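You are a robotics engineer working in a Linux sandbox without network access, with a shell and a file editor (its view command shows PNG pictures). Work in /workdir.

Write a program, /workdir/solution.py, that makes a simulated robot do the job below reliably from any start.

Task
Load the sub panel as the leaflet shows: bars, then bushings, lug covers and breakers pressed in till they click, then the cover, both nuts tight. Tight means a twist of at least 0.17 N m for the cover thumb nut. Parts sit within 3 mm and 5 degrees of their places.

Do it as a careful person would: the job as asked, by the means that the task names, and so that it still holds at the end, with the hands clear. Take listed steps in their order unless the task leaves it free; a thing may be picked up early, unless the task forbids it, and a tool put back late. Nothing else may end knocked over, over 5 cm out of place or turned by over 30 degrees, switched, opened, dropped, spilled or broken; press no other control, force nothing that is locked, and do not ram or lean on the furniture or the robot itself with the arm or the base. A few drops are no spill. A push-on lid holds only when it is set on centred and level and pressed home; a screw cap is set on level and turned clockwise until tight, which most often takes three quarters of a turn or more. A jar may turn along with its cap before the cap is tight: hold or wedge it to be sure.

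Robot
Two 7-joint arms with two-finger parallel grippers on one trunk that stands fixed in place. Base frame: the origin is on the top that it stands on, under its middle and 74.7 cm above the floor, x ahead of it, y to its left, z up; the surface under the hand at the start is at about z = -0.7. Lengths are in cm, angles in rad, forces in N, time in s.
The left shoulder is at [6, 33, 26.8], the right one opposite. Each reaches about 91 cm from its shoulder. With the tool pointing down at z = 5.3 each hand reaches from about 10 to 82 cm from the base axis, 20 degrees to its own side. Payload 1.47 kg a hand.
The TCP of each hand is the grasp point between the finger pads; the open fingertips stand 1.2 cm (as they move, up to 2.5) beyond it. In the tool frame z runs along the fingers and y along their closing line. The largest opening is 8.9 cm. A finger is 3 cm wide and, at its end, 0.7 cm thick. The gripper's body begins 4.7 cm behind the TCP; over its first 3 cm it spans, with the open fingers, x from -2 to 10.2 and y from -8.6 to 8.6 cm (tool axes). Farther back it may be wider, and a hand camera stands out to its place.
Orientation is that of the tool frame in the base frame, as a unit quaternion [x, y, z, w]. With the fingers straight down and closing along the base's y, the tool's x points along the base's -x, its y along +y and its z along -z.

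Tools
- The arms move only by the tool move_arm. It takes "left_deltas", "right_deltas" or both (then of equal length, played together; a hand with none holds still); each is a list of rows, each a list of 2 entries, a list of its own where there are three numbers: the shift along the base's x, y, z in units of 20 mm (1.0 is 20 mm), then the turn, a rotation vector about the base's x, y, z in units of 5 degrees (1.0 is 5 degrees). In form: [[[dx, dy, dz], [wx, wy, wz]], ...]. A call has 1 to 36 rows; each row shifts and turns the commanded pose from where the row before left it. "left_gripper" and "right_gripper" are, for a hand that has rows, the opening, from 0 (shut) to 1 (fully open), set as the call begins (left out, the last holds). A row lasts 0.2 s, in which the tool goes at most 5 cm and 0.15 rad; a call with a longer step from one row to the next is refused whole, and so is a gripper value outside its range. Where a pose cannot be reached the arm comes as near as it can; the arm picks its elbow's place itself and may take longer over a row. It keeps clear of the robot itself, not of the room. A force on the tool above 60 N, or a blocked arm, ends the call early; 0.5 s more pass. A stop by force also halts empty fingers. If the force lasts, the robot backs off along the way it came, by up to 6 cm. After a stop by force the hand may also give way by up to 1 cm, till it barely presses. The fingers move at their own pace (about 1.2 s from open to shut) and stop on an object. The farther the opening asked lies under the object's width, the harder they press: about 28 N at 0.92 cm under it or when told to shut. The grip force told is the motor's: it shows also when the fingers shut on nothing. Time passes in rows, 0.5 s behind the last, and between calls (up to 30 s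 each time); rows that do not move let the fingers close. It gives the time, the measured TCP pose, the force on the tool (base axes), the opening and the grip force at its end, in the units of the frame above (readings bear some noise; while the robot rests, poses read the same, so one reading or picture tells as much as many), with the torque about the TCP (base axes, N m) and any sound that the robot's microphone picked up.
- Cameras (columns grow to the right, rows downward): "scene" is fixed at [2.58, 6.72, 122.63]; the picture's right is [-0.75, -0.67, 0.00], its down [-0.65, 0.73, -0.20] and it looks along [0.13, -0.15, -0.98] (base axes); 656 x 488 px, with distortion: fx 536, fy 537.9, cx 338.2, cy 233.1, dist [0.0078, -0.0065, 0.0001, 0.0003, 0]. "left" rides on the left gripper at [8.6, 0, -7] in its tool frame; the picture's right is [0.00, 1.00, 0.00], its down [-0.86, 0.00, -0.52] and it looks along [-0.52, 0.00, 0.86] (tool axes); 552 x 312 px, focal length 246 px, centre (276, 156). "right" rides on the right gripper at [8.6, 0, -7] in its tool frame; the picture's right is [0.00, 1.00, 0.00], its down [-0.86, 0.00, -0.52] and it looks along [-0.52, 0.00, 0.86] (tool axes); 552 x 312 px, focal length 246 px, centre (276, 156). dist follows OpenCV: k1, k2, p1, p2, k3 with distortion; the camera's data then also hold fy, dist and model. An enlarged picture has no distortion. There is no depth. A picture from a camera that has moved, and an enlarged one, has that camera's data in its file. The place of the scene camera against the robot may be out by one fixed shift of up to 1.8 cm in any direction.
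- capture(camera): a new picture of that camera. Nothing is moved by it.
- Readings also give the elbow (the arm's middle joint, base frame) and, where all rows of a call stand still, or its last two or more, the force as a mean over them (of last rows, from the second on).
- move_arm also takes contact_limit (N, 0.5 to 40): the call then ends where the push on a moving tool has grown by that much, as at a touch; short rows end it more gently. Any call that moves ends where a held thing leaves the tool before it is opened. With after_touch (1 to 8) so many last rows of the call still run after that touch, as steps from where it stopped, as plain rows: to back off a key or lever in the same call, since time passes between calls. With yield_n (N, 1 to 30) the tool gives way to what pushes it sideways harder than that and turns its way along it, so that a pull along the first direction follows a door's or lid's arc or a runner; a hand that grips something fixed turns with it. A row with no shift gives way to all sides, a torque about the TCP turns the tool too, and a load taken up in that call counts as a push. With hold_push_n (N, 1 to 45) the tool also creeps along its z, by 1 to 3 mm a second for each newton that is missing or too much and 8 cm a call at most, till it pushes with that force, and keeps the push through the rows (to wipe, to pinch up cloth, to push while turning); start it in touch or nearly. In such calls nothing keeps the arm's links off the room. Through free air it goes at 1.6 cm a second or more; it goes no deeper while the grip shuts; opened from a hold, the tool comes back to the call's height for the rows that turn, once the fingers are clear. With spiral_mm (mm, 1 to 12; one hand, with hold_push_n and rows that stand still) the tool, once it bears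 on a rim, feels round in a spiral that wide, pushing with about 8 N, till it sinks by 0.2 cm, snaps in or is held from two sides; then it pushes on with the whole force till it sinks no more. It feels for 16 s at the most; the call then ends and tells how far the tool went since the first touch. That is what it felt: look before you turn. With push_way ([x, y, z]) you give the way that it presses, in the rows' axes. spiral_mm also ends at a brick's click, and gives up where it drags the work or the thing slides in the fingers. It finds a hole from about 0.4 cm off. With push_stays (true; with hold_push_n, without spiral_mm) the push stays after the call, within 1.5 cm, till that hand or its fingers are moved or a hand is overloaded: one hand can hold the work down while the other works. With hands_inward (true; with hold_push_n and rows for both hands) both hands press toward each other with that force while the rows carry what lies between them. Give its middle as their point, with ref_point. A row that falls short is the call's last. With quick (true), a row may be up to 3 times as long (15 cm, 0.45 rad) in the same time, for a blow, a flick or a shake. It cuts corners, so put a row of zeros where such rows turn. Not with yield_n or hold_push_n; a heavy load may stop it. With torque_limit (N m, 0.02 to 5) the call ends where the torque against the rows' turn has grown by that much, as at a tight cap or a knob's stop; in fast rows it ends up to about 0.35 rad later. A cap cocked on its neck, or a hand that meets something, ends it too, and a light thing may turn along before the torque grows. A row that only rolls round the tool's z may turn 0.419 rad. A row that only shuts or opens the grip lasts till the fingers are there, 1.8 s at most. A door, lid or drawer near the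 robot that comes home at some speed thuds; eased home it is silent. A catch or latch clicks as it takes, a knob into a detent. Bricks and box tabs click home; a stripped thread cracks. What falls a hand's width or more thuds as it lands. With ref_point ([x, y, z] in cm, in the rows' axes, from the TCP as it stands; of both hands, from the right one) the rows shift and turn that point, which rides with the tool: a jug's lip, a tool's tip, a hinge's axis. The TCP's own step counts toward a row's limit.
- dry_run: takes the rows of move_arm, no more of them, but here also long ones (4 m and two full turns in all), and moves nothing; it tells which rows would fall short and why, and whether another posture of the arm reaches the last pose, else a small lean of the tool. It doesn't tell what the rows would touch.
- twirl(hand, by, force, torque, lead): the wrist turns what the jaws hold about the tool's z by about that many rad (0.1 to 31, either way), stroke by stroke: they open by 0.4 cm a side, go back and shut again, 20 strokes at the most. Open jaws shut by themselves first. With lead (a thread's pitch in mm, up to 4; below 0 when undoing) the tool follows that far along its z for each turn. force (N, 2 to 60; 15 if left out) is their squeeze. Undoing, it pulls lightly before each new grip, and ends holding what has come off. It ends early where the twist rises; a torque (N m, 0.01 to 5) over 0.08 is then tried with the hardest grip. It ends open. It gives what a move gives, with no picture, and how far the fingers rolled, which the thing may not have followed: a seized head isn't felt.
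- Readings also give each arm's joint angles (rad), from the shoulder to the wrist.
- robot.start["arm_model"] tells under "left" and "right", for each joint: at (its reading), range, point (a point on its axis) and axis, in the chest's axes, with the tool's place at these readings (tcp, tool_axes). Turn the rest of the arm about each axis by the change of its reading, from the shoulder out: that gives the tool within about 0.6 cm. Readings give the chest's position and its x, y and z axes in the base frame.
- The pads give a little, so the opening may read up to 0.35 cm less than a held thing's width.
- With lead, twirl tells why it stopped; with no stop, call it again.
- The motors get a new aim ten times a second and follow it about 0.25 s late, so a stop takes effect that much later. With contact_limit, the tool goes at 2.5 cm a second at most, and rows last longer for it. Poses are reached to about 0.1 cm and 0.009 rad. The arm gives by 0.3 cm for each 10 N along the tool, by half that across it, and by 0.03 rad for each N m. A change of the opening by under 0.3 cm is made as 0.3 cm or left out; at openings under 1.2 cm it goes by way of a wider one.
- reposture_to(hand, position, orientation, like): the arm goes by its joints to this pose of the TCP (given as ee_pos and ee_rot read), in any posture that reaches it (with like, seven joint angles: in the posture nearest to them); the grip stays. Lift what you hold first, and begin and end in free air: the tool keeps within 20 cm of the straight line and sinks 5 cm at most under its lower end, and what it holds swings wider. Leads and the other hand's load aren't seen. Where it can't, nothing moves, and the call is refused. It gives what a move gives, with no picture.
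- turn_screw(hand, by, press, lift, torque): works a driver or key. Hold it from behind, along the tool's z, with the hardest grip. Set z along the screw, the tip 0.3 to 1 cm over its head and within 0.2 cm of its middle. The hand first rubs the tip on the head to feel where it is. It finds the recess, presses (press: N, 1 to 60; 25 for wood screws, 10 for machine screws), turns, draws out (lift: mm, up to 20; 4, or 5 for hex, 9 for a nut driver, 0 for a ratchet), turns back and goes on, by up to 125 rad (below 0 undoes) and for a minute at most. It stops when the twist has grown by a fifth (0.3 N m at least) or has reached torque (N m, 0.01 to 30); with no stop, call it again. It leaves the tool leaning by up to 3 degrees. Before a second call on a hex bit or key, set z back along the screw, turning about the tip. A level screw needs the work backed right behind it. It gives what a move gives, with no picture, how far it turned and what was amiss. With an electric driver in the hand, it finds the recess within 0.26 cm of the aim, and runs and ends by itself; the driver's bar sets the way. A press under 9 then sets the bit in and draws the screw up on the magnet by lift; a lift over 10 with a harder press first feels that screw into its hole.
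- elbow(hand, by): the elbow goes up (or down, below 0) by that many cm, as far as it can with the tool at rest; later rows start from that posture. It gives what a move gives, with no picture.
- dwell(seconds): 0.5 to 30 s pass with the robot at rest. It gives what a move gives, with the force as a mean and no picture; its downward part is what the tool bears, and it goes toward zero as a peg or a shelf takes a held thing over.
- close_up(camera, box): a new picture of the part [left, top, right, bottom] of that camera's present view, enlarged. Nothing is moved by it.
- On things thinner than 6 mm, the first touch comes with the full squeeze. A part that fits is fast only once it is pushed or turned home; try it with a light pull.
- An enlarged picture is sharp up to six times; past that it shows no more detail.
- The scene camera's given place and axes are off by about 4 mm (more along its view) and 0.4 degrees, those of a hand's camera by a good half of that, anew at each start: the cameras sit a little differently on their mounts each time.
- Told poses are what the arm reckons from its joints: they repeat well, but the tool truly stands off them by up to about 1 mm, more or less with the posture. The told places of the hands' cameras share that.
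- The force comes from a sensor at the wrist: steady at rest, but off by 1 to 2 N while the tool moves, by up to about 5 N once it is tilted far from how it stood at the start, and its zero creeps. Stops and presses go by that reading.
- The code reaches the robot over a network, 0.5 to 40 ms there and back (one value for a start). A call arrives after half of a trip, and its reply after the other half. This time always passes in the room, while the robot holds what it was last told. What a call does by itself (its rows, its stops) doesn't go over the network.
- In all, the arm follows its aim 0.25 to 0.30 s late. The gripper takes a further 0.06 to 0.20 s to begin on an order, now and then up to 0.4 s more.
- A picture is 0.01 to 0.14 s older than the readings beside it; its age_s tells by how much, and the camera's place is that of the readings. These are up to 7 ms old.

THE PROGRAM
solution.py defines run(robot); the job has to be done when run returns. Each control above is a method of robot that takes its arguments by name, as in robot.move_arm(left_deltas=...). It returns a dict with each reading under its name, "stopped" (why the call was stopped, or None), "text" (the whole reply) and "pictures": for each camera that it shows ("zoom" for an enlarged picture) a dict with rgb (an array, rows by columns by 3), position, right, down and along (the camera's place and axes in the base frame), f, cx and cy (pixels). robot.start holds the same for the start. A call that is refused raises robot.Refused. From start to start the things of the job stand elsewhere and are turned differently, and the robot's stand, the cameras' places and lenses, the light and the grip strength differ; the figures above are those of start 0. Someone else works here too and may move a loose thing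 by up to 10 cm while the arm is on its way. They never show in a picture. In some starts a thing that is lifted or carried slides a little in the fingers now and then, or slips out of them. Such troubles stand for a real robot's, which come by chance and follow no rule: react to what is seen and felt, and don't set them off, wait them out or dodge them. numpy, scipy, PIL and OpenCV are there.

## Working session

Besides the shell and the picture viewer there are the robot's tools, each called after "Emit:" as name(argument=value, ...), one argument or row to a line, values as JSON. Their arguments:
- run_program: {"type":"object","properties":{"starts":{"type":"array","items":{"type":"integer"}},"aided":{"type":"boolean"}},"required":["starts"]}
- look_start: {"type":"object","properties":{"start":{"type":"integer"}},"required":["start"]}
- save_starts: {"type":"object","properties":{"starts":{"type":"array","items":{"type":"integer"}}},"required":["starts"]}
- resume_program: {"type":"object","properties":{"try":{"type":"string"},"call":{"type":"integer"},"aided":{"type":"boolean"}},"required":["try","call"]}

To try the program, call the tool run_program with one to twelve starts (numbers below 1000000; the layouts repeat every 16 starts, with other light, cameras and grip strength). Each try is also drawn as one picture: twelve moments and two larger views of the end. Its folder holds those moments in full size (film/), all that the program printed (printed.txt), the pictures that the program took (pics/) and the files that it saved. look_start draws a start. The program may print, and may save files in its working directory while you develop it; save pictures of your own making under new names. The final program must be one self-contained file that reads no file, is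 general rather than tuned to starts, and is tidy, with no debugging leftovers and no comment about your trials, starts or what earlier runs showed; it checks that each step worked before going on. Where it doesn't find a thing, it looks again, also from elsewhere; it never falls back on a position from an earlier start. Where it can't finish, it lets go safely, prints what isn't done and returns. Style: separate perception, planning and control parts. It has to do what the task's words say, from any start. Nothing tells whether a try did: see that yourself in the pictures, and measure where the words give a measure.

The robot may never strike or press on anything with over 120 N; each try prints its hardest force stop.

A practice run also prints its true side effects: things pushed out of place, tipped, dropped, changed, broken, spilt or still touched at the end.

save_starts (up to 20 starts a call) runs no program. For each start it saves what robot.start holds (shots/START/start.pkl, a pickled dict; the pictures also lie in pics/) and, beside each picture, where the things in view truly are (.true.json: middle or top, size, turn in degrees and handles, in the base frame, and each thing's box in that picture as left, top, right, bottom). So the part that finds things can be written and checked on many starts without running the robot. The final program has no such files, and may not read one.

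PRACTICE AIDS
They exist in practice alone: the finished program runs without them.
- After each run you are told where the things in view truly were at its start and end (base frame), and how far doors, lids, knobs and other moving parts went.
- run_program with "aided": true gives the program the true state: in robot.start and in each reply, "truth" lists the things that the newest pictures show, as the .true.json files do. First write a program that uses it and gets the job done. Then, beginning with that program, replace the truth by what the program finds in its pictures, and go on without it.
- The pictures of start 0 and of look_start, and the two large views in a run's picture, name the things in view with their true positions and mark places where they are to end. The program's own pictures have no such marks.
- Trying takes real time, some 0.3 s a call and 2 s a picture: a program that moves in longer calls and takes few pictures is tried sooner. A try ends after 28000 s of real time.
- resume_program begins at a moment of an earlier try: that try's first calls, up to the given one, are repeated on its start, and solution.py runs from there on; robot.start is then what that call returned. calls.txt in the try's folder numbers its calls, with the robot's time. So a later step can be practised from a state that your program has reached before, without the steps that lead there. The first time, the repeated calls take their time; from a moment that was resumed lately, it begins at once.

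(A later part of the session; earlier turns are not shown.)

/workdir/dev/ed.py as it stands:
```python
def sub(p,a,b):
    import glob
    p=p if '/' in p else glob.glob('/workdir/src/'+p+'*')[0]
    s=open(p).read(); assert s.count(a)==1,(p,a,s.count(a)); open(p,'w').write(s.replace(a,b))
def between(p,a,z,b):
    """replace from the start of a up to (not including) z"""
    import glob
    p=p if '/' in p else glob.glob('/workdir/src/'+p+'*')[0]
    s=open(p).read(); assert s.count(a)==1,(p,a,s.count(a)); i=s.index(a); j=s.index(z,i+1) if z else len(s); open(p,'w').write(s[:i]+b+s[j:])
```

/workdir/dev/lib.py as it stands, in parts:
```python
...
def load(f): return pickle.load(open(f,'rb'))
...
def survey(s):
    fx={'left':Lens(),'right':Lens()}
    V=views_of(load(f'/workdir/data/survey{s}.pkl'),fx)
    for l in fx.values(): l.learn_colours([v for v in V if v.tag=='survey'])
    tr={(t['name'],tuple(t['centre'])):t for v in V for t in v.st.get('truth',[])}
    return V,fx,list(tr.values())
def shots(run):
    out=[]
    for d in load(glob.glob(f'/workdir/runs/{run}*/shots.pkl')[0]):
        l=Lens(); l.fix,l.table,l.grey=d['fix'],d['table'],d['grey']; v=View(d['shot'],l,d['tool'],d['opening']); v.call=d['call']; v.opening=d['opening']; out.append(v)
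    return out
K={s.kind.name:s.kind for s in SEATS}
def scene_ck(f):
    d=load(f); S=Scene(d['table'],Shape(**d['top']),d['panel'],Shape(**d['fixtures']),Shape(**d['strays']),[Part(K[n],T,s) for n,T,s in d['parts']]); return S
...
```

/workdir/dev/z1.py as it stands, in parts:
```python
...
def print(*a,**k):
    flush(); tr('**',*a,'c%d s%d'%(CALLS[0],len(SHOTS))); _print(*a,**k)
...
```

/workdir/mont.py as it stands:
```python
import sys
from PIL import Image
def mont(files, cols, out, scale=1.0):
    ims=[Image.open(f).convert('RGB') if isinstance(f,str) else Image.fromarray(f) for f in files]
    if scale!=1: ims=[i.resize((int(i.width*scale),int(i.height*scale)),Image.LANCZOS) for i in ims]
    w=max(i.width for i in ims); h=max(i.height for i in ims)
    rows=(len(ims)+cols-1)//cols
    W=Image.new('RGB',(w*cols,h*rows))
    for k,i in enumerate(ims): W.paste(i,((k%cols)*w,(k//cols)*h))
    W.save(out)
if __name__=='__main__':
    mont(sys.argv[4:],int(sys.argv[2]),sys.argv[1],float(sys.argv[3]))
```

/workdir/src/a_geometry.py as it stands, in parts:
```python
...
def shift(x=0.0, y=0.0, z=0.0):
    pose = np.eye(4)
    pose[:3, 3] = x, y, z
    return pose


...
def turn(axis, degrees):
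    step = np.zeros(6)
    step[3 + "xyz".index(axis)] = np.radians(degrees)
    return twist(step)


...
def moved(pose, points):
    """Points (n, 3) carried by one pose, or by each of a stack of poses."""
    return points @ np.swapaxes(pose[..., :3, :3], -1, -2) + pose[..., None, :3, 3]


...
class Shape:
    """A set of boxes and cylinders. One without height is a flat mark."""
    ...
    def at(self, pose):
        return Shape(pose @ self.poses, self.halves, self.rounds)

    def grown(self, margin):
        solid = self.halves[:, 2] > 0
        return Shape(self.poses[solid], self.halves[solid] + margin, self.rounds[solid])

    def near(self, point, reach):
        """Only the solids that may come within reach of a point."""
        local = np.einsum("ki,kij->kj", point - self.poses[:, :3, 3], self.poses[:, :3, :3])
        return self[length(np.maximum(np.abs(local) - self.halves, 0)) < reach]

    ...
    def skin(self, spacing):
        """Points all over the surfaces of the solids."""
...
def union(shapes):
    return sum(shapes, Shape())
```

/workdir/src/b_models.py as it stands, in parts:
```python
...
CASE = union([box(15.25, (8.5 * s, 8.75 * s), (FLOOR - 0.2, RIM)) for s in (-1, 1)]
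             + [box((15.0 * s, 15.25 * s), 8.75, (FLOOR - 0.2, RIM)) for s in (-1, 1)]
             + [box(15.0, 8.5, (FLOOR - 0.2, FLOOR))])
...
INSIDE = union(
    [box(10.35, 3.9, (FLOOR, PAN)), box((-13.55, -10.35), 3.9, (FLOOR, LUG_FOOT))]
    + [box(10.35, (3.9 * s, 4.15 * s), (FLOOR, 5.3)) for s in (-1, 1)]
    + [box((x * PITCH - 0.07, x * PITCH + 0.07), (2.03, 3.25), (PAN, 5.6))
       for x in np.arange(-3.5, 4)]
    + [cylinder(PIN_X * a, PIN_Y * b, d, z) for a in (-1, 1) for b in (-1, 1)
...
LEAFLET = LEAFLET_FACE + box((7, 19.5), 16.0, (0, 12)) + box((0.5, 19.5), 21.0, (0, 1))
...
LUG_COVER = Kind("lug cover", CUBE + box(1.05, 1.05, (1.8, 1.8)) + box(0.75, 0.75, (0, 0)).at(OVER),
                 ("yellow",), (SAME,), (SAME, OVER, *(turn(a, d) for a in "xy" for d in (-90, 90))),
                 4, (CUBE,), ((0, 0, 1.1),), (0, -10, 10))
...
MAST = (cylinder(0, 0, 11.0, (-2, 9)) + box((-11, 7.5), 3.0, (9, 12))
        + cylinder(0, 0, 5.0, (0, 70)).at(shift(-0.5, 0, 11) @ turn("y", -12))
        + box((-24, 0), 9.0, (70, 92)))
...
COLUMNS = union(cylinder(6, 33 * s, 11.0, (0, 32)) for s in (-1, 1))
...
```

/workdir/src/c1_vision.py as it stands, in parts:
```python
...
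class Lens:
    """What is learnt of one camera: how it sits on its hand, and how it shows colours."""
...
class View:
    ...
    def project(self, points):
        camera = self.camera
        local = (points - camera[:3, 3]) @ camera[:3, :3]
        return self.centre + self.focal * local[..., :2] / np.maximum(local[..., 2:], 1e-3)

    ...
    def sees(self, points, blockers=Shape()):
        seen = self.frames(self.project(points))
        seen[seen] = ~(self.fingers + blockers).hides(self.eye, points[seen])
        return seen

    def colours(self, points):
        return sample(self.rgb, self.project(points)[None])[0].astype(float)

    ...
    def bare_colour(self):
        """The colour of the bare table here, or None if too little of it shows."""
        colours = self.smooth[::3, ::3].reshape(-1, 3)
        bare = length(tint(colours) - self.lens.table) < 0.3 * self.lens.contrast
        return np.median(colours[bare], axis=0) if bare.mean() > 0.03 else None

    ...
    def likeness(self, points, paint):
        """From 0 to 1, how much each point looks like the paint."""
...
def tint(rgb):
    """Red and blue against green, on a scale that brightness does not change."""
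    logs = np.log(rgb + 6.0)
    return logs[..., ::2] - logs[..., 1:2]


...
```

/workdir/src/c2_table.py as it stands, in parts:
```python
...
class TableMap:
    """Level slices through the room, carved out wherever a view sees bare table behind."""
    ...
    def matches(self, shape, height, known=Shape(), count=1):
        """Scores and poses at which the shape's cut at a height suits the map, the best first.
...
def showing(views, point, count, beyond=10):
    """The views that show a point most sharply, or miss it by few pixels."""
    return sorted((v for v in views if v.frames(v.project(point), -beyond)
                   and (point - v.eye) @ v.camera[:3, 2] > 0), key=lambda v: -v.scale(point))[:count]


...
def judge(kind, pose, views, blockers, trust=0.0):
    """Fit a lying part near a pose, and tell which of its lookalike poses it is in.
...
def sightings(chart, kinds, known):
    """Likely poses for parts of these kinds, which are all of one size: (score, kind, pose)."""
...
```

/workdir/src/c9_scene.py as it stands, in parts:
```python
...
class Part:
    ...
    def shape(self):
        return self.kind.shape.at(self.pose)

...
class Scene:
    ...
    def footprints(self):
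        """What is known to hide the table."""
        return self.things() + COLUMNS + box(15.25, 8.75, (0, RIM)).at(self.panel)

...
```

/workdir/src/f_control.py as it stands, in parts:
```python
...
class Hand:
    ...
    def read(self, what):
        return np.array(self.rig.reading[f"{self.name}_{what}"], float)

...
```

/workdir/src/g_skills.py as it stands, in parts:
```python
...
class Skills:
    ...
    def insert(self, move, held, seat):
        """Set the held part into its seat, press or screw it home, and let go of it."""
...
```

```bash
cd /workdir && cut -c1-260 runs/039_start17/trace.txt
```

```text
  review [32 0] c102 t114 gone [] new  missing [] strays 10
neutral bar right SEAT from [59.5 -41.1 0.5] up1.0 w1.1 tilt0 cost8 c102 t114
  seen [0.19 -0.07 0.09] [-0 0 -0] s72  [-0.01 -0.00 0.01]0.96 [0.00 0.00 -0.03]0.84
  inhand [0.00 0.07 -0.00] [-1.9 0.0 0.1] 0.86 s75 panel [-0.06 -0.15 -0.05] 0.65
    [-0.08,0.03>0.99] 0.99/3 0.81/0 0.70/0 0.59/-0 0.47/-0 0.33/-0 0.21/-0 -0.03/-1 |
  shows True [-0.06 -0.01 0.00] 0.95 s77 [('[-0.1 -0.0 -0.1]', 0)]
ground bar right SEAT from [41.7 -19.8 0.4] up1.0 w1.1 tilt0 cost14 c140 t186
  seen [0.19 0.03 0.26] [0 0 0] s78  [0.01 -0.02 0.02]0.97 [0.00 0.01 -0.01]0.96
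  inhand [0.00 -0.04 0.00] [0.9 -0.0 0.1] 0.90 s81 panel [-0.01 0.03 0.12] 0.62
    [0.01,0.02>0.72] 0.67/-0 0.49/-0 0.33/0 0.17/-0 0.17/0 0.19/6 0.19/5 0.19/4 | 0.19/2 0.21/0
  shows True [-0.00 0.02 0.01] 0.98 s83 [('[0.1 0.1 0.1]', 0)]
bushing left SEAT from [36.3 13.8 0.8] up1.0 w2.9 tilt0 cost7 c177 t243
  seen [0.04 -0.02 -0.03] [0 0 0] s84  [-0.01 0.02 -0.04]0.78 [0.00 -0.00 0.00]0.69
  inhand [0.03 -0.03 0.02] [0.0 0.0 0.0] 0.82 s87 panel [0.06 -0.02 0.16] 0.70
    [0.02,0.03>0.11] 0.10/2 0.10/3 0.10/4 0.10/4 | 0.10/5 0.09/11 0.10/14(5) 0.09/19(6) 0.08/21(6) -0.02/23 -0.22/24(5) -0.25/27(5) -0.28/30(6) -0.33/33(6) -0.32/14(7) -0.31/6(10) -0.31/4(7) -0.30/5(5) -0.25/2(5) FINGERTIP 0.85/3 0.84/8 0.87/12(5) 0.86/16(5) 0
  shows True [0.03 -0.02 -0.00] 0.76 s89 [('[0.1 -0.0 0.1]', 0)]
bushing left SEAT from [29.5 14.9 0.9] up1.0 w2.9 tilt10 cost11 c249 t360
  seen [-0.02 0.01 -0.11] [0 -0 -0] s90  [0.03 -0.02 0.05]0.78 [-0.00 -0.00 0.00]0.79
  inhand [0.02 -0.00 0.02] [0.0 0.0 -0.0] 0.84 s93 panel [0.13 0.04 0.13] 0.64
    [0.01,0.01>0.15] 0.14/3 0.14/3 0.14/4 0.14/5 | 0.13/6 0.13/10 0.13/14(5) 0.12/19(7) 0.03/20(6) -0.11/21 -0.17/24(4) -0.21/27(4) -0.24/30 -0.29/35(6) -0.32/38(6) -0.33/41(6) -0.34/43(5) -0.40/47(5) -0.39/17(15) -0.38/10(16) -0.37/8(12) -0.32/6(8) -0.28/3(8)
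  shows True [-0.06 -0.03 -0.00] 0.81 s95 [('[0.0 -0.0 0.1]', 0)]
lug cover right to [12 16]up1 from [10.2 2.8 0.9] up1.0 w2.1 tilt30 cost7 c324 t476
  seen [-0.41 -0.00 0.24] [0 -0 1] s96  [-0.02 -0.00 0.10]0.74 [-0.00 -0.00 0.00]0.74
lug cover right SEAT from [12.0 16.0 0.8] up1.0 w2.1 tilt10 cost9 c351 t524
  seen [0.46 -0.33 0.22] [0 -0 -1] s99  [0.03 0.03 -0.08]0.92 [0.05 0.12 -0.23]0.94
  inhand [-0.01 -0.00 -0.01] [0.0 -0.0 -0.0] 0.95 s102 panel [-0.13 -0.14 0.05] 0.76
    [0.00,-0.02>0.10] 0.09/3 0.09/4 0.09/5 0.09/3 | 0.09/6 0.08/10 0.07/16(5) 0.07/19(6) 0.05/24(6) -0.10/25(6)! -0.10/8(5) -0.10/2(7) -0.09/3(4) -0.09/1(5) -0.09/1
  shows True [-0.00 0.02 -0.01] 0.98 s104 [('[-0.0 -0.1 -0.0]', 0)]
lug cover right to [12 16]up1 from [18.5 -3.4 0.9] up1.0 w2.1 tilt15 cost12 c395 t608
  seen [0.08 0.12 0.20] [0 0 -1] s105  [0.08 -0.03 0.15]1.00 [-0.00 0.00 -0.01]0.98
lug cover right SEAT from [12.0 16.0 0.8] up1.0 w2.1 tilt10 cost9 c415 t648
  seen [0.16 -0.23 0.22] [0 -0 -1] s108  [0.03 0.07 -0.14]0.96 [0.03 0.05 -0.10]0.89
  inhand [0.00 0.00 0.01] [-0.0 0.0 0.0] 0.93 s111 panel [-0.08 -0.12 -0.01] 0.70
    [0.05,-0.03>1.39] 1.39/2 1.39/5 spiral[-0.04,-0.05>0.10] 0.10/2 0.09/5 | 0.09/6 0.09/10 0.08/16(6) 0.07/19(5) 0.05/25(8) -0.68/13 -0.67/5(5) -0.66/4 -0.64/-0(6) -0.65/3 -0.64/2 FINGERTIP 1.08/4 1.07/10 1.06/14(5) 1.05/19(6) 1.05/23(7) 1.02/29(9) 1.02/31(6)
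  shows True [-0.04 0.04 -0.01] 0.91 s113 [('[-0.0 -0.1 -0.1]', 0)]
60 A breaker right to [52 -44]up1 from [23.3 -36.0 2.2] up0.0 w7.6 tilt45 cost8 c477 t772
  seen [0.29 0.08 -0.02] [-0 0 0] s114  [-0.03 0.01 -0.12]0.86 [0.01 -0.04 0.13]0.82
60 A breaker right SEAT from [52.0 -44.0 3.1] up1.0 w4.4 tilt0 cost3 c503 t819
  seen [-0.16 -0.13 -0.22] [0 -0 -0] s117  [0.03 0.03 0.12]0.72 [-0.01 -0.03 -0.04]0.69
  inhand [0.01 -0.11 0.00] [1.2 0.0 0.6] 0.79 s120 panel [0.07 0.06 0.01] 0.60
    [-0.07,-0.02>0.07] 0.03/4 0.03/4 0.03/4 0.03/4 | 0.02/8 0.02/12 0.01/18(6) -0.00/22(6) -0.10/26(6)! -0.10/6(7) -0.09/2(8) -0.09/1(5) -0.09/3 -0.09/-0
  shows True [-0.03 -0.05 -0.00] 0.79 s122 [('[0.0 -0.0 0.0]', 0)]
20 A breaker right to [12 14]up1 from [1.1 -16.0 1.0] up-0.0 w7.6 tilt45 cost10 c545 t891
  seen [0.11 0.06 -0.04] [0 -0 -0] s123  [0.06 -0.01 -0.01]0.80 [-0.03 -0.01 0.02]0.77
20 A breaker left SEAT from [12.0 14.0 3.1] up1.0 w4.4 tilt0 cost14 c572 t941
  seen [-0.07 0.06 -0.09] [-0 0 0] s126  [0.01 -0.01 0.01]0.84 [0.00 0.00 0.00]0.82
  inhand [-0.00 -0.01 -0.01] [0.1 -0.0 0.1] 0.82 s129 panel [-0.03 -0.00 0.12] 0.67
    [-0.01,0.01>0.10] 0.09/4 0.09/4 0.09/4 0.09/4 | 0.08/6 0.08/11 0.07/15 -0.01/19(6)! -0.01/4(4) -0.01/2 -0.01/3 -0.01/1 -0.01/1
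  shows True [0.01 -0.02 -0.01] 0.91 s131 [('[0.1 -0.0 0.1]', 0)]
15 A breaker right to [34 -46]up1 from [38.0 -51.9 0.9] up0.0 w7.6 tilt45 cost5 c624 t1015
  seen [0.23 -0.03 0.07] [0 -0 -0] s132  [0.00 -0.00 -0.01]0.91 [-0.01 -0.01 0.00]0.88
** Looking again: the part slipped out of the fingers. c646 s135
  search [31.9 -46.6 20.9]
  review [32 -47] c668 t1059 gone [] new ['15 A breaker[18.5 -38.4 0.9]up0.0'] missing [] strays 10
15 A breaker right to [34 -46]up1 from [18.5 -38.4 0.9] up0.0 w7.6 tilt45 cost9 c668 t1061
  seen [-0.04 0.10 0.01] [0 -0 -1] s151  [-0.05 -0.11 0.10]0.82 [-0.00 -0.01 0.00]0.80
15 A breaker right SEAT from [34.0 -46.0 3.1] up1.0 w4.4 tilt0 cost7 c688 t1096
  seen [-0.16 -0.15 -0.14] [0 -0 0] s154  [0.00 0.00 -0.00]0.79 [-0.00 -0.00 0.02]0.75
  inhand [0.13 -0.05 0.76] [0.2 -0.0 -0.7] 0.81 s157 panel [-0.04 0.05 -0.00] 0.62
    [0.02,-0.00>0.02] 0.02/1 0.01/4 0.01/4 0.01/5 | 0.01/5 0.00/11 -0.02/16(5) -0.14/21(6)! -0.14/3(4) -0.14/2(4) -0.14/0 -0.14/0 -0.14/2
  shows True [-0.02 0.03 -0.00] 0.83 s159 [('[0.1 -0.0 0.0]', 0)]
30 A breaker right to [37 -50]up0 from [41.2 -6.4 2.3] up0.0 w7.6 tilt15 cost5 c729 t1165
  seen [0.04 0.05 -0.08] [0 0 -0] s160  [-0.00 -0.02 0.01]0.89 [0.01 -0.00 0.02]0.93
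** Looking again: the part slipped out of the fingers. c746 s163
  search [34.2 -47.9 12.9]
  review [34 -48] c767 t1210 gone [] new ['30 A breaker[34.9 -46.5 2.4]up-0.0'] missing [] strays 10
30 A breaker right to [34 -48]up1 from [34.9 -46.5 2.4] up-0.0 w7.6 tilt30 cost13 c767 t1211
  seen [0.02 -0.28 -0.13] [-0 -0 -0] s179  [-0.01 0.02 0.01]0.87 [-0.00 -0.01 0.02]0.79
** Looking again: the part slipped out of the fingers. c788 s182
  search [39.0 -66.6 16.2]
  review [39 -67] c810 t1259 gone [] new ['30 A breaker[41.5 -67.6 2.5]up-0.0'] missing [] strays 10
30 A breaker right to [36 -48]up1 from [41.5 -67.6 2.5] up-0.0 w7.6 tilt45 cost5 c810 t1261
  seen [0.08 -0.05 -0.13] [-0 0 1] s198  [0.01 -0.03 -0.04]0.81 [-0.01 0.00 -0.02]0.76
30 A breaker right SEAT from [36.0 -48.0 3.1] up1.0 w4.4 tilt0 cost5 c834 t1304
  seen [-0.02 -0.06 -0.00] [0 0 -0] s201  [-0.01 -0.01 -0.03]0.84 [-0.01 -0.01 -0.01]0.78
  inhand [0.02 -0.07 0.02] [0.7 -0.0 0.5] 0.85 s204 panel [0.05 0.06 0.01] 0.67
    [-0.02,-0.04>0.61] 0.40/0 0.35/0 0.17/1 0.09/1 0.09/3 0.08/5 0.09/2 0.08/5 | 0.08/7 0.07/11 0.06/18(6) 0.05/22(6) -0.06/26(6)! -0.06/1(11) -0.06/4(5) -0.06/3 -0.06/1(4) -0.06/-1
  shows True [-0.01 -0.02 0.03] 0.91 s206 [('[0.0 0.0 0.0]', 0)]
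GFI breaker right to [38 -36]up1 from [39.4 -32.7 0.9] up0.0 w7.6 tilt30 cost6 c880 t1379
  seen [0.18 -0.10 0.10] [0 -0 0] s207  [0.01 -0.02 -0.02]0.89 [-0.01 0.04 0.04]0.87
GFI breaker right SEAT from [38.0 -36.0 3.1] up1.0 w4.4 tilt0 cost9 c902 t1416
  seen [0.08 0.53 -0.11] [0 -0 -0] s210  [0.01 0.00 0.02]0.86 [0.00 0.01 0.04]0.88
  inhand [-0.01 -0.04 -0.00] [0.3 0.0 0.4] 0.89 s213 panel [-0.02 0.04 -0.00] 0.74
    [0.01,0.04>0.08] 0.08/2 0.07/4 0.07/4 0.07/4 | 0.07/6 0.06/12 -0.06/16(5)! -0.06/5 -0.06/-0(5) -0.06/-0 -0.06/-4(6) -0.06/8(6)
  shows True [0.02 0.06 0.01] 0.94 s215 [('[0.1 0.1 0.0]', 0)]
15 A breaker right to [39 -38]up0 from [16.4 -49.5 1.1] up-0.0 w7.6 tilt45 cost5 c944 t1483
  seen [0.08 -0.02 -0.21] [0 0 -0] s216  [-0.03 0.02 0.06]0.82 [0.02 0.01 0.03]0.88
15 A breaker right to [36 -36]up1 from [36.0 -36.0 1.0] up0.0 w7.6 tilt30 cost11 c964 t1522
  seen [0.29 -0.22 -0.20] [-0 -0 -0] s219  [-0.09 0.11 0.11]0.83 [0.01 0.01 0.04]0.79
** Looking again: the part slipped out of the fingers. c981 s222
  search [35.5 -54.5 26.5]
  review [35 -54] c1004 t1565 gone [] new ['15 A breaker[32.1 -61.1 1.1]up0.0'] missing [] strays 10
15 A breaker right to [36 -36]up1 from [32.1 -61.1 1.1] up0.0 w7.6 tilt60 cost6 c1004 t1566
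  seen [0.10 -0.04 -0.29] [0 -0 -1] s238  [0.00 -0.01 -0.01]0.85 [-0.02 0.00 0.13]0.90
15 A breaker right SEAT from [36.0 -36.0 3.1] up1.0 w4.4 tilt0 cost11 c1033 t1613
  seen [-0.06 -0.21 -0.31] [-0 0 0] s241  [0.01 0.03 0.08]0.83 [0.01 0.02 0.05]0.72
  inhand [-0.04 -0.09 0.28] [0.5 -0.0 0.0] 0.77 s244 panel [0.06 0.05 0.01] 0.77
    [-0.05,0.06>0.53] 0.46/2 0.40/2 0.34/2 0.29/2 0.22/2 0.16/2 0.13/1 0.04/3 0.04/3 0.04/3 0.03/5 0.03/5 | 0.02/8 0.02/12(4) 0.01/19(6) -0.01/22(6) -0.10/25(5) -0.39/25(5)! -0.39/-2(14) -0.38/7 -0.38/4 -0.38/1(5) -0.38/-1
  shows True [0.01 0.02 0.00] 0.79 s246 [('[0.0 -0.1 0.0]', 0)]
cover left SEAT from [38.5 32.5 2.4] up1.0 w2.2 tilt6 cost8 c1081 t1692
  seen [0.04 -0.00 -0.27] [0 1 1] s247  [-0.00 0.01 0.02]0.94 [-0.02 0.00 0.02]0.90
  inhand [-0.27 0.26 0.64] [-7.5 0.2 -3.2] 0.48 s250 panel [0.00 0.00 0.00] 0.00
  inhand [-0.15 0.00 -0.02] [0.3 -0.4 -1.5] 0.65 s252 panel [0.00 0.00 0.00] 0.00
    [0.01,0.07>-0.01] |
  shows True [-0.11 0.03 -0.05] 0.84 s254 [('[0.0 0.0 0.0]', 0)]
thumb nut left SEAT from [46.3 11.4 0.6] up1.0 w2.6 tilt0 cost4 c1114 t1751
  seen [-0.03 0.11 -0.08] [-0 -0 0] s255  [0.02 -0.03 -0.09]0.97 [-0.00 -0.01 -0.01]0.97
  inhand [0.01 -0.01 0.01] [0.0 -0.0 0.0] 0.99 s258 panel [0.00 -0.04 0.08] 0.54
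    [0.02,0.04>0.04] 0.04/3 0.04/3 0.04/5 0.04/4 | 0.04/-0 0.04/1 twirl:0.0/the twist at the wrist rose  twirl:0.017/the twist at the wrist rose  screwed True strokes 25 z-0.08
  shows True [-0.00 0.01 0.01] 0.91 s260 [('[0.1 -0.0 0.1]', 0)]
thumb nut right SEAT from [24.1 17.3 0.6] up1.0 w2.6 tilt0 cost8 c1248 t2066
  seen [0.13 0.12 0.08] [-0 0 0] s261  [0.00 -0.04 -0.12]0.94 [-0.01 0.01 0.02]0.93
  inhand [-0.57 -0.01 0.19] [-0.0 -2.8 -0.0] 0.98 s264 panel [0.10 -0.02 -0.09] 0.61
    [0.03,0.01>0.58] 0.58/4 0.58/4 spiral[-0.19,-0.11>-0.28] | twirl:0.017/the twist at the wrist rose  twirl:0.017/the twist at the wrist rose  screwed True strokes 24 z-0.08
  shows True [0.05 0.09 0.01] 0.88 s266 [('[-0.1 0.0 -0.1]', 0)]
** The panel is loaded and both nuts are tight. c1387 s267
end c1391 t2399 sim2034
```

View /workdir/runs/039_start17/film.png

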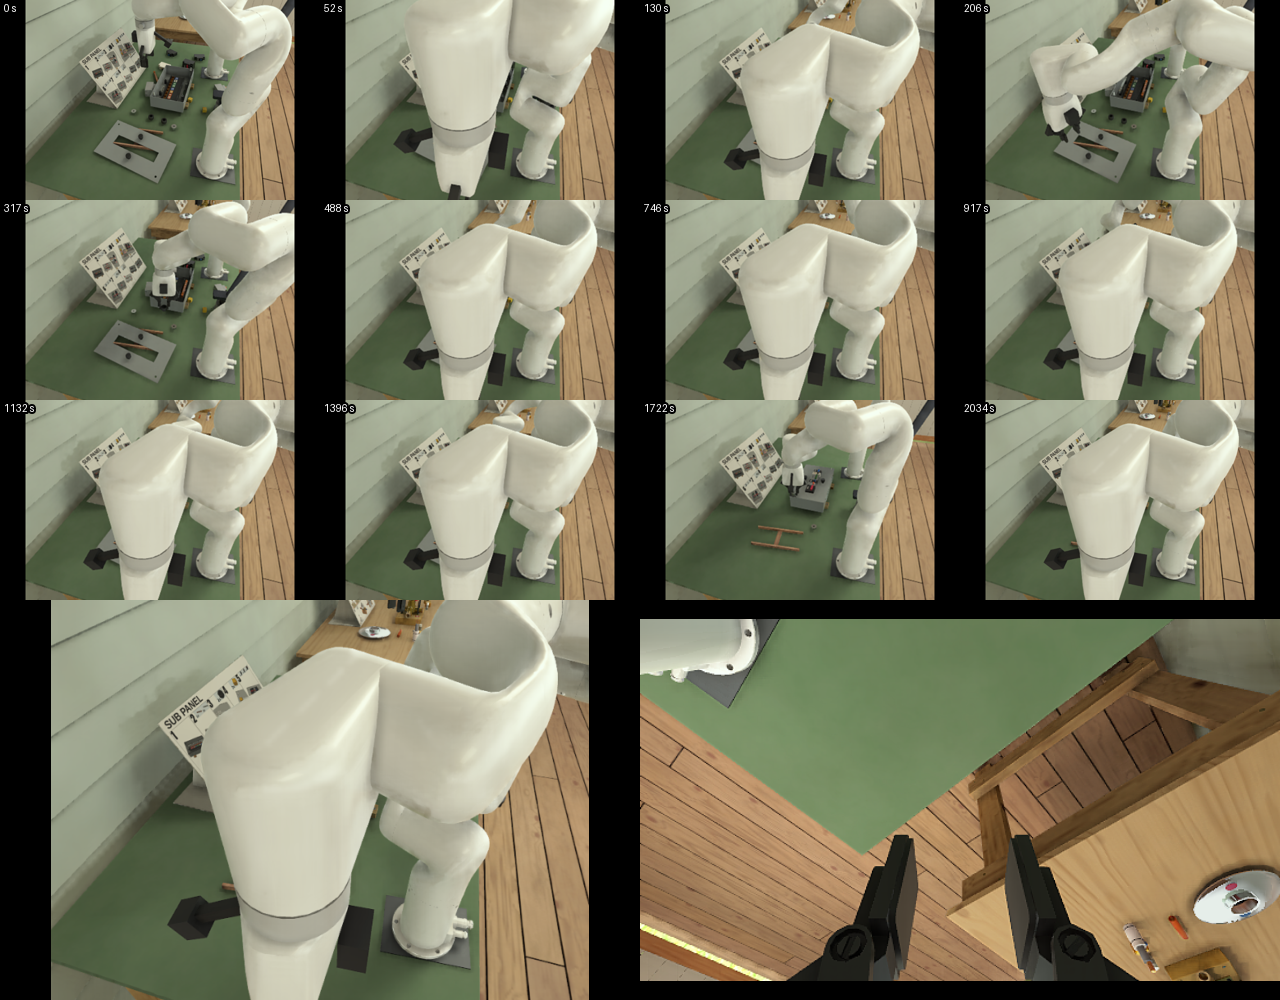

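```bash
cd /workdir && cut -c1-230 runs/039_start19/trace.txt | head -75; grep FINGERTIP runs/039_start17/trace.txt | cut -c150-700
```

```text
  review [32 0] c94 t113 gone [] new  missing ['lug cover'] strays 3
  search [34.1 61.7 0.3]
  review [34 62] c118 t148 gone [] new [] missing ['lug cover'] strays 6
  search [50.6 36.7 0.3]
  review [51 37] c138 t161 gone [] new [] missing ['lug cover'] strays 6
  search [47.7 66.5 0.3]
  review [48 66] c159 t176 gone [] new [] missing ['lug cover'] strays 6
neutral bar left SEAT from [57.2 -1.5 -0.3] up1.0 w1.1 tilt0 cost10 c159 t177
  seen [0.14 -0.15 0.06] [0 0 -1] s112  [-0.01 -0.04 -0.02]0.94 [0.00 -0.00 0.03]0.81
  inhand [0.00 -0.14 -0.01] [3.8 0.0 -0.2] 0.88 s115 panel [0.07 -0.07 0.01] 0.71
    [-0.02,-0.03>1.06] 1.02/2 1.02/2 0.87/0 0.75/-0 0.56/0 0.42/0 0.33/0 0.18/0 0.04/0 -0.04/0 |
  shows True [-0.09 -0.06 -0.01] 0.86 s117 [('[-0.2 -0.0 -0.1]', 0)]
ground bar left SEAT from [42.2 5.7 -0.3] up1.0 w1.1 tilt0 cost13 c199 t235
  seen [-0.00 -0.17 0.07] [-0 -0 0] s118  [0.00 -0.00 0.01]0.49 [0.00 0.00 0.00]0.42
** Looking again: the ground bar could not be lifted. c214 s121
  search [42.2 5.5 11.1]
  review [42 6] c235 t268 gone [] new ['ground bar[49.4 2.5 -0.2]up1.0'] missing ['lug cover'] strays 7
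ground bar left SEAT from [49.4 2.5 -0.2] up1.0 w1.1 tilt0 cost14 c235 t268
  seen [0.02 -0.09 0.03] [-0 -0 0] s137  [-0.00 0.04 -0.06]0.97 [0.00 0.01 -0.01]0.95
  inhand [0.00 -0.04 0.00] [1.0 0.0 -0.3] 0.94 s140 panel [0.12 -0.10 0.00] 0.64
    [0.01,0.00>-0.06] |
  shows True [0.01 0.04 0.00] 0.93 s142 [('[0.1 -0.1 -0.1]', 0)]
bushing left SEAT from [39.5 47.0 0.2] up1.0 w2.9 tilt0 cost7 c269 t319
  seen [0.04 0.02 -0.09] [0 -0 -0] s143  [-0.02 0.01 -0.05]0.71 [-0.00 -0.04 0.07]0.73
  inhand [0.02 -0.01 0.03] [0.0 0.0 -0.0] 0.79 s146 panel [-0.06 -0.01 0.13] 0.62
    [0.01,-0.02>0.17] 0.16/2 0.15/5 0.15/5 0.16/3 | 0.14/7 0.06/10! 0.06/2 0.06/-1 0.06/3 0.06/0
  shows True [0.03 0.01 -0.01] 0.75 s148 [('[-0.1 0.1 0.2]', 0)]
bushing left SEAT from [15.2 50.1 0.2] up1.0 w2.9 tilt10 cost17 c307 t377
  seen [0.12 0.12 -0.15] [0 -0 -0] s149  [0.01 0.03 0.08]0.76 [-0.01 -0.02 -0.03]0.76
  inhand [-0.03 -0.02 -0.02] [0.0 0.0 0.0] 0.83 s152 panel [0.01 -0.00 0.11] 0.68
    [0.01,-0.00>0.35] 0.33/3 0.33/3 0.22/4 0.22/-0 0.21/7 | 0.21/7 0.19/16(4) 0.19/21(6) 0.18/26(7) 0.09/34(6)! 0.09/-4(13) 0.09/2(6) 0.08/3(4) 0.08/1(4) 0.08/2
  shows True [0.07 -0.04 -0.00] 0.75 s154 [('[-0.1 -0.0 0.2]', 0)]
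lug cover left SEAT from [13.3 20.9 0.1] up1.0 w2.1 tilt0 cost18 c349 t441
  seen [0.06 0.06 0.18] [0 -0 1] s155  [-0.01 -0.00 -0.08]0.88 [-0.15 0.05 -0.33]0.87
  inhand [-0.02 -0.00 -0.02] [0.0 -0.0 -0.0] 0.89 s158 panel [0.02 -0.09 0.09] 0.75
    [-0.04,0.01>1.09] 0.97/0 0.87/0 0.75/0 0.55/0 0.43/0 0.32/0 0.19/0 0.11/-0 -0.01/3 | -0.01/6 -0.02/13(4) -0.02/19(8) -0.03/26(9) -0.03/30(7) -0.04/36(9) -0.04/41(10) -0.15/44(9)! -0.15/-1(15) -0.15/4(9) -0.15/1(7) -0.15/3(4) -
  shows True [0.01 0.03 -0.00] 0.95 s160 [('[-0.1 -0.0 0.1]', 0)]
  search [44.6 25.0 0.3]
  review [45 25] c427 t541 gone [] new [] missing ['lug cover'] strays 9
  search [36.5 60.3 0.3]
  review [37 60] c448 t558 gone [] new [] missing ['lug cover'] strays 9
  search [47.9 68.0 0.3]
  review [48 68] c468 t574 gone [] new [] missing ['lug cover'] strays 9
  search [47.2 65.1 0.3]
  review [47 65] c488 t588 gone [] new [] missing ['lug cover'] strays 8
  search [46.4 62.2 0.3]
  review [46 62] c508 t602 gone [] new [] missing ['lug cover'] strays 10
  search [50.6 36.7 0.3]
  review [51 37] c528 t619 gone [] new [] missing ['lug cover'] strays 10
  search [17.6 68.0 0.3]
  review [18 68] c551 t637 gone [] new ['lug cover[34.3 61.6 -0.3]up1.0'] missing [] strays 11
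  search [34.3 61.6 -0.3]
  review [34 62] c571 t657 gone ['lug cover'] new [] missing ['lug cover'] strays 8
  search [33.7 62.1 0.3]
  review [34 62] c591 t671 gone [] new ['lug cover[34.5 61.3 -0.1]up1.0'] missing [] strays 8
lug cover left to [32 54]up1 from [34.5 61.3 -0.1] up1.0 w2.1 tilt0 cost7 c591 t672
** Looking again: the lug cover is not where it was. c595 s306
  search [34.6 59.9 10.9]
  review [35 60] c616 t691 gone [] new [] missing ['lug cover'] strays 4
  search [33.8 62.1 0.3]
  review [34 62] c636 t704 gone [] new ['lug cover[34.4 61.3 -0.0]up1.0'] missing [] strays 4
  search [34.4 61.3 -0.0]
  review [34 61] c656 t723 gone ['lug cover'] new [] missing ['lug cover'] strays 3
  search [33.6 62.3 0.3]
  review [34 62] c676 t737 gone [] new [] missing ['lug cover'] strays 5
  search [47.4 65.6 0.3]
  review [47 66] c696 t750 gone [] new [] missing ['lug cover'] strays 6
  search [18.4 67.5 0.3]
  review [18 68] c717 t765 gone [] new ['lug cover[34.4 61.5 -0.3]up1.0'] missing [] strays 8
lug cover left to [32 54]up1 from [34.4 61.5 -0.3] up1.0 w2.1 tilt0 cost8 c717 t766
  seen [-0.15 0.74 -0.16] [0 0 1] s402  [-0.08 0.38 -0.61]0.58
** Looking again: the fingers met something on their way to the lug cover. c727 s404
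  search [34.3 61.3 10.5]
  review [34 61] c748 t793 gone [] new [] missing ['lug cover'] strays 5
  search [33.7 62.0 0.3]
/33(6) -0.32/14(7) -0.31/6(10) -0.31/4(7) -0.30/5(5) -0.25/2(5) FINGERTIP 0.85/3 0.84/8 0.87/12(5) 0.86/16(5) 0.85/21(7) 0.85/23(6) 0.84/27(7) 0.84/30(7) 0.83/34(8) 0.80/35(5) 0.74/39(6)! 0.77/14(9) 0.75/10(7) 0.75/6 0.75/4 0.76/4
(6) -0.32/38(6) -0.33/41(6) -0.34/43(5) -0.40/47(5) -0.39/17(15) -0.38/10(16) -0.37/8(12) -0.32/6(8) -0.28/3(8) FINGERTIP 0.85/3 0.86/8 0.85/12(5) 0.84/17(6) 0.83/19(6) 0.82/24(7) 0.81/27(7) 0.79/31(8) 0.79/34(8) 0.77/37(8) 0.76/40(7) 0.70/44(7)! 0.71/16(11) 0.74/11(7) 0.71/7(4) 0.73/4 0.73/3
6/4 -0.64/-0(6) -0.65/3 -0.64/2 FINGERTIP 1.08/4 1.07/10 1.06/14(5) 1.05/19(6) 1.05/23(7) 1.02/29(9) 1.02/31(6) 0.93/35(7)! 0.96/10(6) 0.97/6 0.98/3 0.96/2 0.97/2
```

```bash
cd /workdir && cat > dev/rv.py <<'E'
from lib import *
def review_of(run,n):
    f=glob.glob(f'/workdir/runs/{run}*/rv_{n}.pkl')[0]; d=load(f); S=scene_ck(f); V=shots(run); 
    lens={}
    for h,l in d['lens'].items():
        lens[h]=Lens(); vars(lens[h]).update(l)
    views=[V[i] for i in d['views']]
    for v in views: v.lens=lens[v.hand]
    return S,views,Shape(**d['area'])
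E
python3 - <<'E'
import sys; sys.path.insert(0,'dev')
from ed import *
sub('/workdir/dev/lib.py',"""    out=[]
    for d in load(glob.glob(f'/workdir/runs/{run}*/shots.pkl')[0]):""","""    out=[]; import re
    hands={int(a):b for a,b in re.findall(r"\\n(\\d+) (?:close_up|capture) \\{'camera': '(\\w+)'",'\\n'+open(glob.glob(f'/workdir/runs/{run}*/log.txt')[0]).read())}
    for d in load(glob.glob(f'/workdir/runs/{run}*/shots.pkl')[0]):""")
sub('/workdir/dev/lib.py',"v.opening=d['opening']; out.append(v)","v.opening=d['opening']; v.hand=hands.get(d['call']); v.truth=d.get('truth',[]); v.d=d; v.number=len(out); out.append(v)")
E
cat > dev/q.py <<'E'
from rv import *
S,V,A=review_of('039_start19',138)
p=np.array([50.5,36.7,0.1]); vs=showing(V,p,6); ims=[]
for v in vs:
    x,y=v.project(p).astype(int); M=np.float32([[4,0,100-4*x],[0,4,100-4*y]])
    ims.append(np.vstack([cv2.warpAffine(v.rgb,M,(200,200)),cv2.warpAffine(np.dstack([np.uint8(v.clutter*255)]*3),M,(200,200))]))
    c=v.colours((p+(0,0,1))[None]); print(c,tint(c)-v.lens.grey,v.bare_colour,v.lens.grey,v.lens.table,v.likeness((p+(0,0,1))[None],'yellow'))
cv2.imwrite('/workdir/pics/a.png',np.hstack(ims)[...,::-1])
ch=TableMap(V,S.table,A,0.25)
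print([(round(s,2),T[:3,3]) for s,T in ch.matches(LUG_COVER.shape,2.08,S.footprints(),3)])
print(judge(LUG_COVER,shift(50.5,36.7,S.table)@turn('z',158),vs,Shape())[1:])
print([(s,T[:3,3]) for s,k,T in sightings(ch,[LUG_COVER],S.footprints())])
E
python3 dev/q.py
```

```text
[[202. 153.   0.]] [[ 0.233 -3.116]] [ 91.61  105.859  72.   ] [ 0.035 -0.161] [-0.152 -0.357] [0.043]
[[196. 155.  42.]] [[ 0.192 -1.049]] [83.701 98.635 67.394] [ 0.035 -0.161] [-0.152 -0.357] [0.812]
[[181. 135.   0.]] [[ 0.247 -2.996]] [81.114 94.566 63.844] [ 0.035 -0.161] [-0.152 -0.357] [0.066]
[[218. 163.   1.]] [[ 0.247 -3.023]] [107.597 124.547  83.299] [ 0.035 -0.161] [-0.152 -0.357] [0.062]
[[238. 181.   0.]] [[ 0.231 -3.278]] [ 91.198 106.038  71.129] [ 0.035 -0.161] [-0.152 -0.357] [0.02]
[[218. 166.   3.]] [[ 0.229 -2.789]] [ 97.716 114.276  76.74 ] [ 0.035 -0.161] [-0.152 -0.357] [0.126]
[(1.0, array([50.55 , 36.725, -0.942])), (0.93, array([51.8  , 22.225, -0.942])), (0.85, array([51.3  , 30.975, -0.942]))]
(0.773815393447876, 0.11484657920728578)
[]
```

View /workdir/pics/a.png

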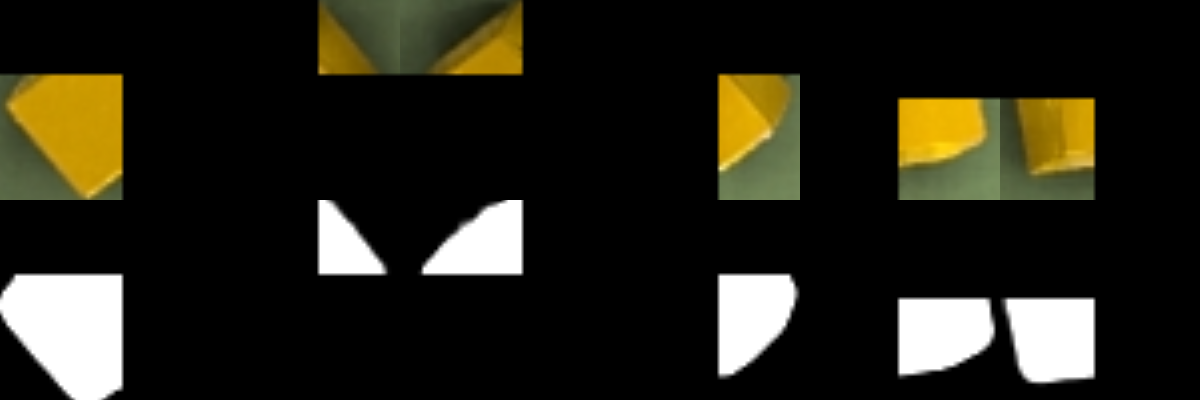

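```bash
cd /workdir && cat dev/t_det.py && cat > dev/t_col2.py <<'E'
from lib import *
cal=load('/workdir/data/cal.pkl'); D={}
for s in range(16,32):
    V,fx,tr=survey(s); sc=load(f'/workdir/data/scene{s}.pkl')
    c=cal[s]
    for h in fx: fx[h].fix=(c['fix'] if isinstance(c,dict) and 'fix' in c else c[1])[h]
    parts=[(K[n],T) for n,T in sc['parts']]
    allsh=(CASE+INSIDE).at(sc['P'])+COLUMNS+MAST+LEAFLET.at(sc['L'])
    for kind,pose in parts:
        bl=allsh+union(k.shape.at(T) for k,T in parts if T is not pose)
        for k,paint in enumerate(kind.paints):
            solid,rest=kind.shape[k].at(pose),kind.shape[np.arange(len(kind.shape.poses))!=k]
            inset=min(0.2,0.9*solid.halves.min()); points=solid.grown(-inset).skin(max(0.3,solid.halves.max()/4))
            if k==0: points=points[points[:,2]>points[:,2].max()-0.2]+(0,0,inset)
            for v in showing(V,pose[:3,3],7):
                p=points[v.sees(points,bl.near(pose[:3,3],20)+rest.at(pose))]
                if len(p)>2 and v.bare_colour is not None: D.setdefault((paint,kind.name),[]).append(np.r_[np.median(v.colours(p),0),v.lens.grey,v.bare_colour[1],v.lens.contrast,s])
    pts=moved(sc['P'],np.array([(x,y,1.9) for x in (-8.5,8.5) for y in (-9.9,9.9)]))
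    for q in pts:
        for v in showing(V,q,7):
            if v.sees(q[None],allsh)[0] and v.bare_colour is not None: D.setdefault(('wood','b'),[]).append(np.r_[v.colours(q[None])[0],v.lens.grey,v.bare_colour[1],v.lens.contrast,s])
pickle.dump(D,open('/workdir/data/col.pkl','wb'))
E
python3 dev/t_col2.py && cat > dev/q.py <<'E'
from lib import *
D=load('/workdir/data/col.pkl'); np.set_printoptions(precision=2)
for k in sorted(D):
    a=np.array(D[k]); rgb=a[:,:3]/np.exp(np.insert(a[:,3:5],1,0,axis=1))
    hsv=cv2.cvtColor(np.float32(rgb)[None],cv2.COLOR_RGB2HSV)[0]; h=(hsv[:,0]+60)%360-60; P=(2,10,50,90,98)
    print('%-8s%-13s'%k,len(a),np.percentile(h,P).round(),np.percentile(hsv[:,1],P),np.percentile(np.log((a[:,:3].max(1)+1)/a[:,5]),P))
print(np.unique(np.array(D[('wood','b')])[:,6]))
E
python3 dev/q.py
```

```text
from lib import *
cal=load('/workdir/data/cal.pkl')
NAME={'neutral bar':'silver neutral bar','ground bar':'copper ground bar','60 A breaker':'black double breaker','30 A breaker':'gray double breaker','20 A breaker':'gray single breaker','15 A breaker':'black single breaker','GFI breaker':'white single breaker','bushing':'black cable bushing','lug cover':'yellow lug cover','thumb nut':'cover thumb nut','cover':'gray panel cover'}
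KINDS=[NEUTRAL_BAR,GROUND_BAR,BUSHING,BUSHING,LUG_COVER,LUG_COVER,NUT,NUT]+[BREAKERS[w[0]] for w in WAYS]
import lib
_s=sightings
def sightings(*a):
    f=_s(*a); SIGHT.extend(f); return f
lib.sightings=sightings
for s in map(int,sys.argv[1:]):
    V,fx,tr=survey(s); P,f=cal[s]; SIGHT=[]
    for h in fx: fx[h].fix=f[h]
    if s==27: continue
    t0=time.time()
    known=MAST+PLATES+COLUMNS+(box(15.25,8.75,(0,RIM))+BATTENS).at(P)
    M=TableMap(V,P[2,3],(-10,-95),(82,100),0.5)
    Lf=find_leaflet(M,known); t1=time.time()
    t=[t for t in tr if t['name']=='leaflet'][0]
    e=p6(inverse(shift(t['centre'][0],t['centre'][1],P[2,3])@turn('z',t['yaw']+90)@shift(x=-9.55))@Lf)[[0,1,5]] if Lf is not None else None
    known=known+(box((0,19.5),21,(0,3))).at(Lf)
    C=find_cover(M,known); t2=time.time()
    known=known+box(15.55,9.05,(-2,0.5)).at(C)
    M=TableMap(V,P[2,3],(-6,-85),(72,80),0.25)
    found=find_parts(M,KINDS,known)+[(COVER,C)]
    err=[];bad=[]
    for k,T in found:
        c=(T@k.middle)[:3,3]; t=min([t for t in tr if t['name']==NAME[k.name]],key=lambda t:length(t['centre']-c)); d=c-t['centre']; err.append(d)
        tilt=np.degrees(np.arccos(np.clip(T[2,2],-1,1)))
        if length(d)>0.35 or abs(tilt-t['tilt'])>2: bad.append((k.name,d.round(2),round(tilt),t['tilt']))
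    fs=[min([x[0] for x in SIGHT if x[2] is T]) for k,T in found[:-1]]
    rej=[(round(x[0],2),x[1].name) for x in SIGHT if not any(length((x[2]@x[1].middle)[:2,3]-(T@k.middle)[:2,3])<1 and k is x[1] for k,T in found)]
    print(s,'leaf',e,'n',len(found),'rms',np.sqrt(np.mean(np.square(err),0)).round(2),bad,'min',round(min(fs),2),found[np.argmin(fs)][0].name,'rej',sorted(rej)[::-1][:2],'t %.0f %.0f %.0f'%(t1-t0,t2-t1,time.time()-t2))
    pickle.dump(dict(P=P,L=Lf,parts=[(k.name,T) for k,T in found],st=V[0].st),open(f'/workdir/data/scene{s}.pkl','wb'))
black   15 A breaker  197 [-49. -21.  44. 260. 291.] [0.01 0.01 0.04 0.07 0.11] [-1.17 -1.01 -0.76 -0.29 -0.13]
black   60 A breaker  97 [-48. -27.  21. 261. 295.] [0.01 0.01 0.04 0.07 0.08] [-1.17 -1.   -0.71 -0.36  0.11]
black   GFI breaker   72 [-42. -12.  34.  93. 203.] [0.01 0.03 0.07 0.16 0.25] [-1.61 -1.3  -0.87 -0.29  0.21]
black   bushing       175 [-31.  11.  46. 129. 214.] [0.01 0.02 0.07 0.14 0.21] [-1.55 -1.25 -0.92 -0.55 -0.34]
black   cover         76 [-37.  -6.  22. 252. 287.] [0.01 0.02 0.05 0.09 0.19] [-1.2  -1.05 -0.83 -0.47 -0.12]
blue    15 A breaker  137 [213. 217. 222. 226. 228.] [0.37 0.48 0.65 0.74 0.78] [-0.78 -0.5  -0.12  0.12  0.28]
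copper  ground bar    97 [11. 14. 21. 28. 31.] [0.47 0.55 0.68 0.78 0.84] [-0.34 -0.21  0.06  0.36  0.48]
green   30 A breaker  70 [105. 117. 128. 133. 137.] [0.18 0.33 0.44 0.58 0.6 ] [-1.31 -1.04 -0.56 -0.23 -0.15]
grey    20 A breaker  106 [-56.  -9. 232. 273. 296.] [0.01 0.01 0.03 0.08 0.11] [-0.07  0.05  0.24  0.45  0.56]
grey    30 A breaker  104 [-44.  -5. 227. 273. 294.] [0.01 0.02 0.03 0.07 0.08] [-0.05  0.02  0.24  0.41  0.51]
grey    cover         79 [  3.  44. 108. 238. 260.] [0.   0.01 0.02 0.16 0.28] [-0.34 -0.11  0.2   0.34  0.45]
grey    neutral bar   86 [-37.  -5.  93. 224. 251.] [0.01 0.02 0.04 0.09 0.11] [-0.1   0.03  0.24  0.5   0.68]
grey    thumb nut     168 [  0.  20.  44. 137. 254.] [0.01 0.02 0.04 0.15 0.2 ] [-0.25  0.01  0.24  0.56  0.75]
orange  20 A breaker  60 [12. 14. 21. 28. 32.] [0.44 0.56 0.73 0.86 0.95] [-0.57 -0.27  0.2   0.55  0.68]
red     60 A breaker  54 [-10.  -5.   6.  10.  19.] [0.58 0.64 0.74 0.86 0.92] [-1.35 -0.8  -0.25  0.26  0.43]
white   GFI breaker   104 [-40.  -8.  31. 209. 255.] [0.01 0.02 0.04 0.08 0.1 ] [0.33 0.47 0.64 0.75 0.86]
wood    b             135 [-41. -30.  24. 264. 279.] [0.01 0.02 0.05 0.15 0.46] [-1.07 -0.72 -0.22  0.26  0.42]
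yellow  lug cover     153 [37. 39. 42. 48. 48.] [0.43 0.7  0.84 0.96 0.99] [-0.06  0.29  0.56  0.77  0.9 ]
[0.23 0.24 0.24 0.24 0.24 0.25 0.25 0.26 0.27 0.27 0.27 0.28 0.28 0.28 0.3  0.3  0.31 0.31 0.31 0.32 0.32 0.33 0.33 0.34 0.34 0.35 0.35 0.35 0.43 0.43 0.43 0.44]
```

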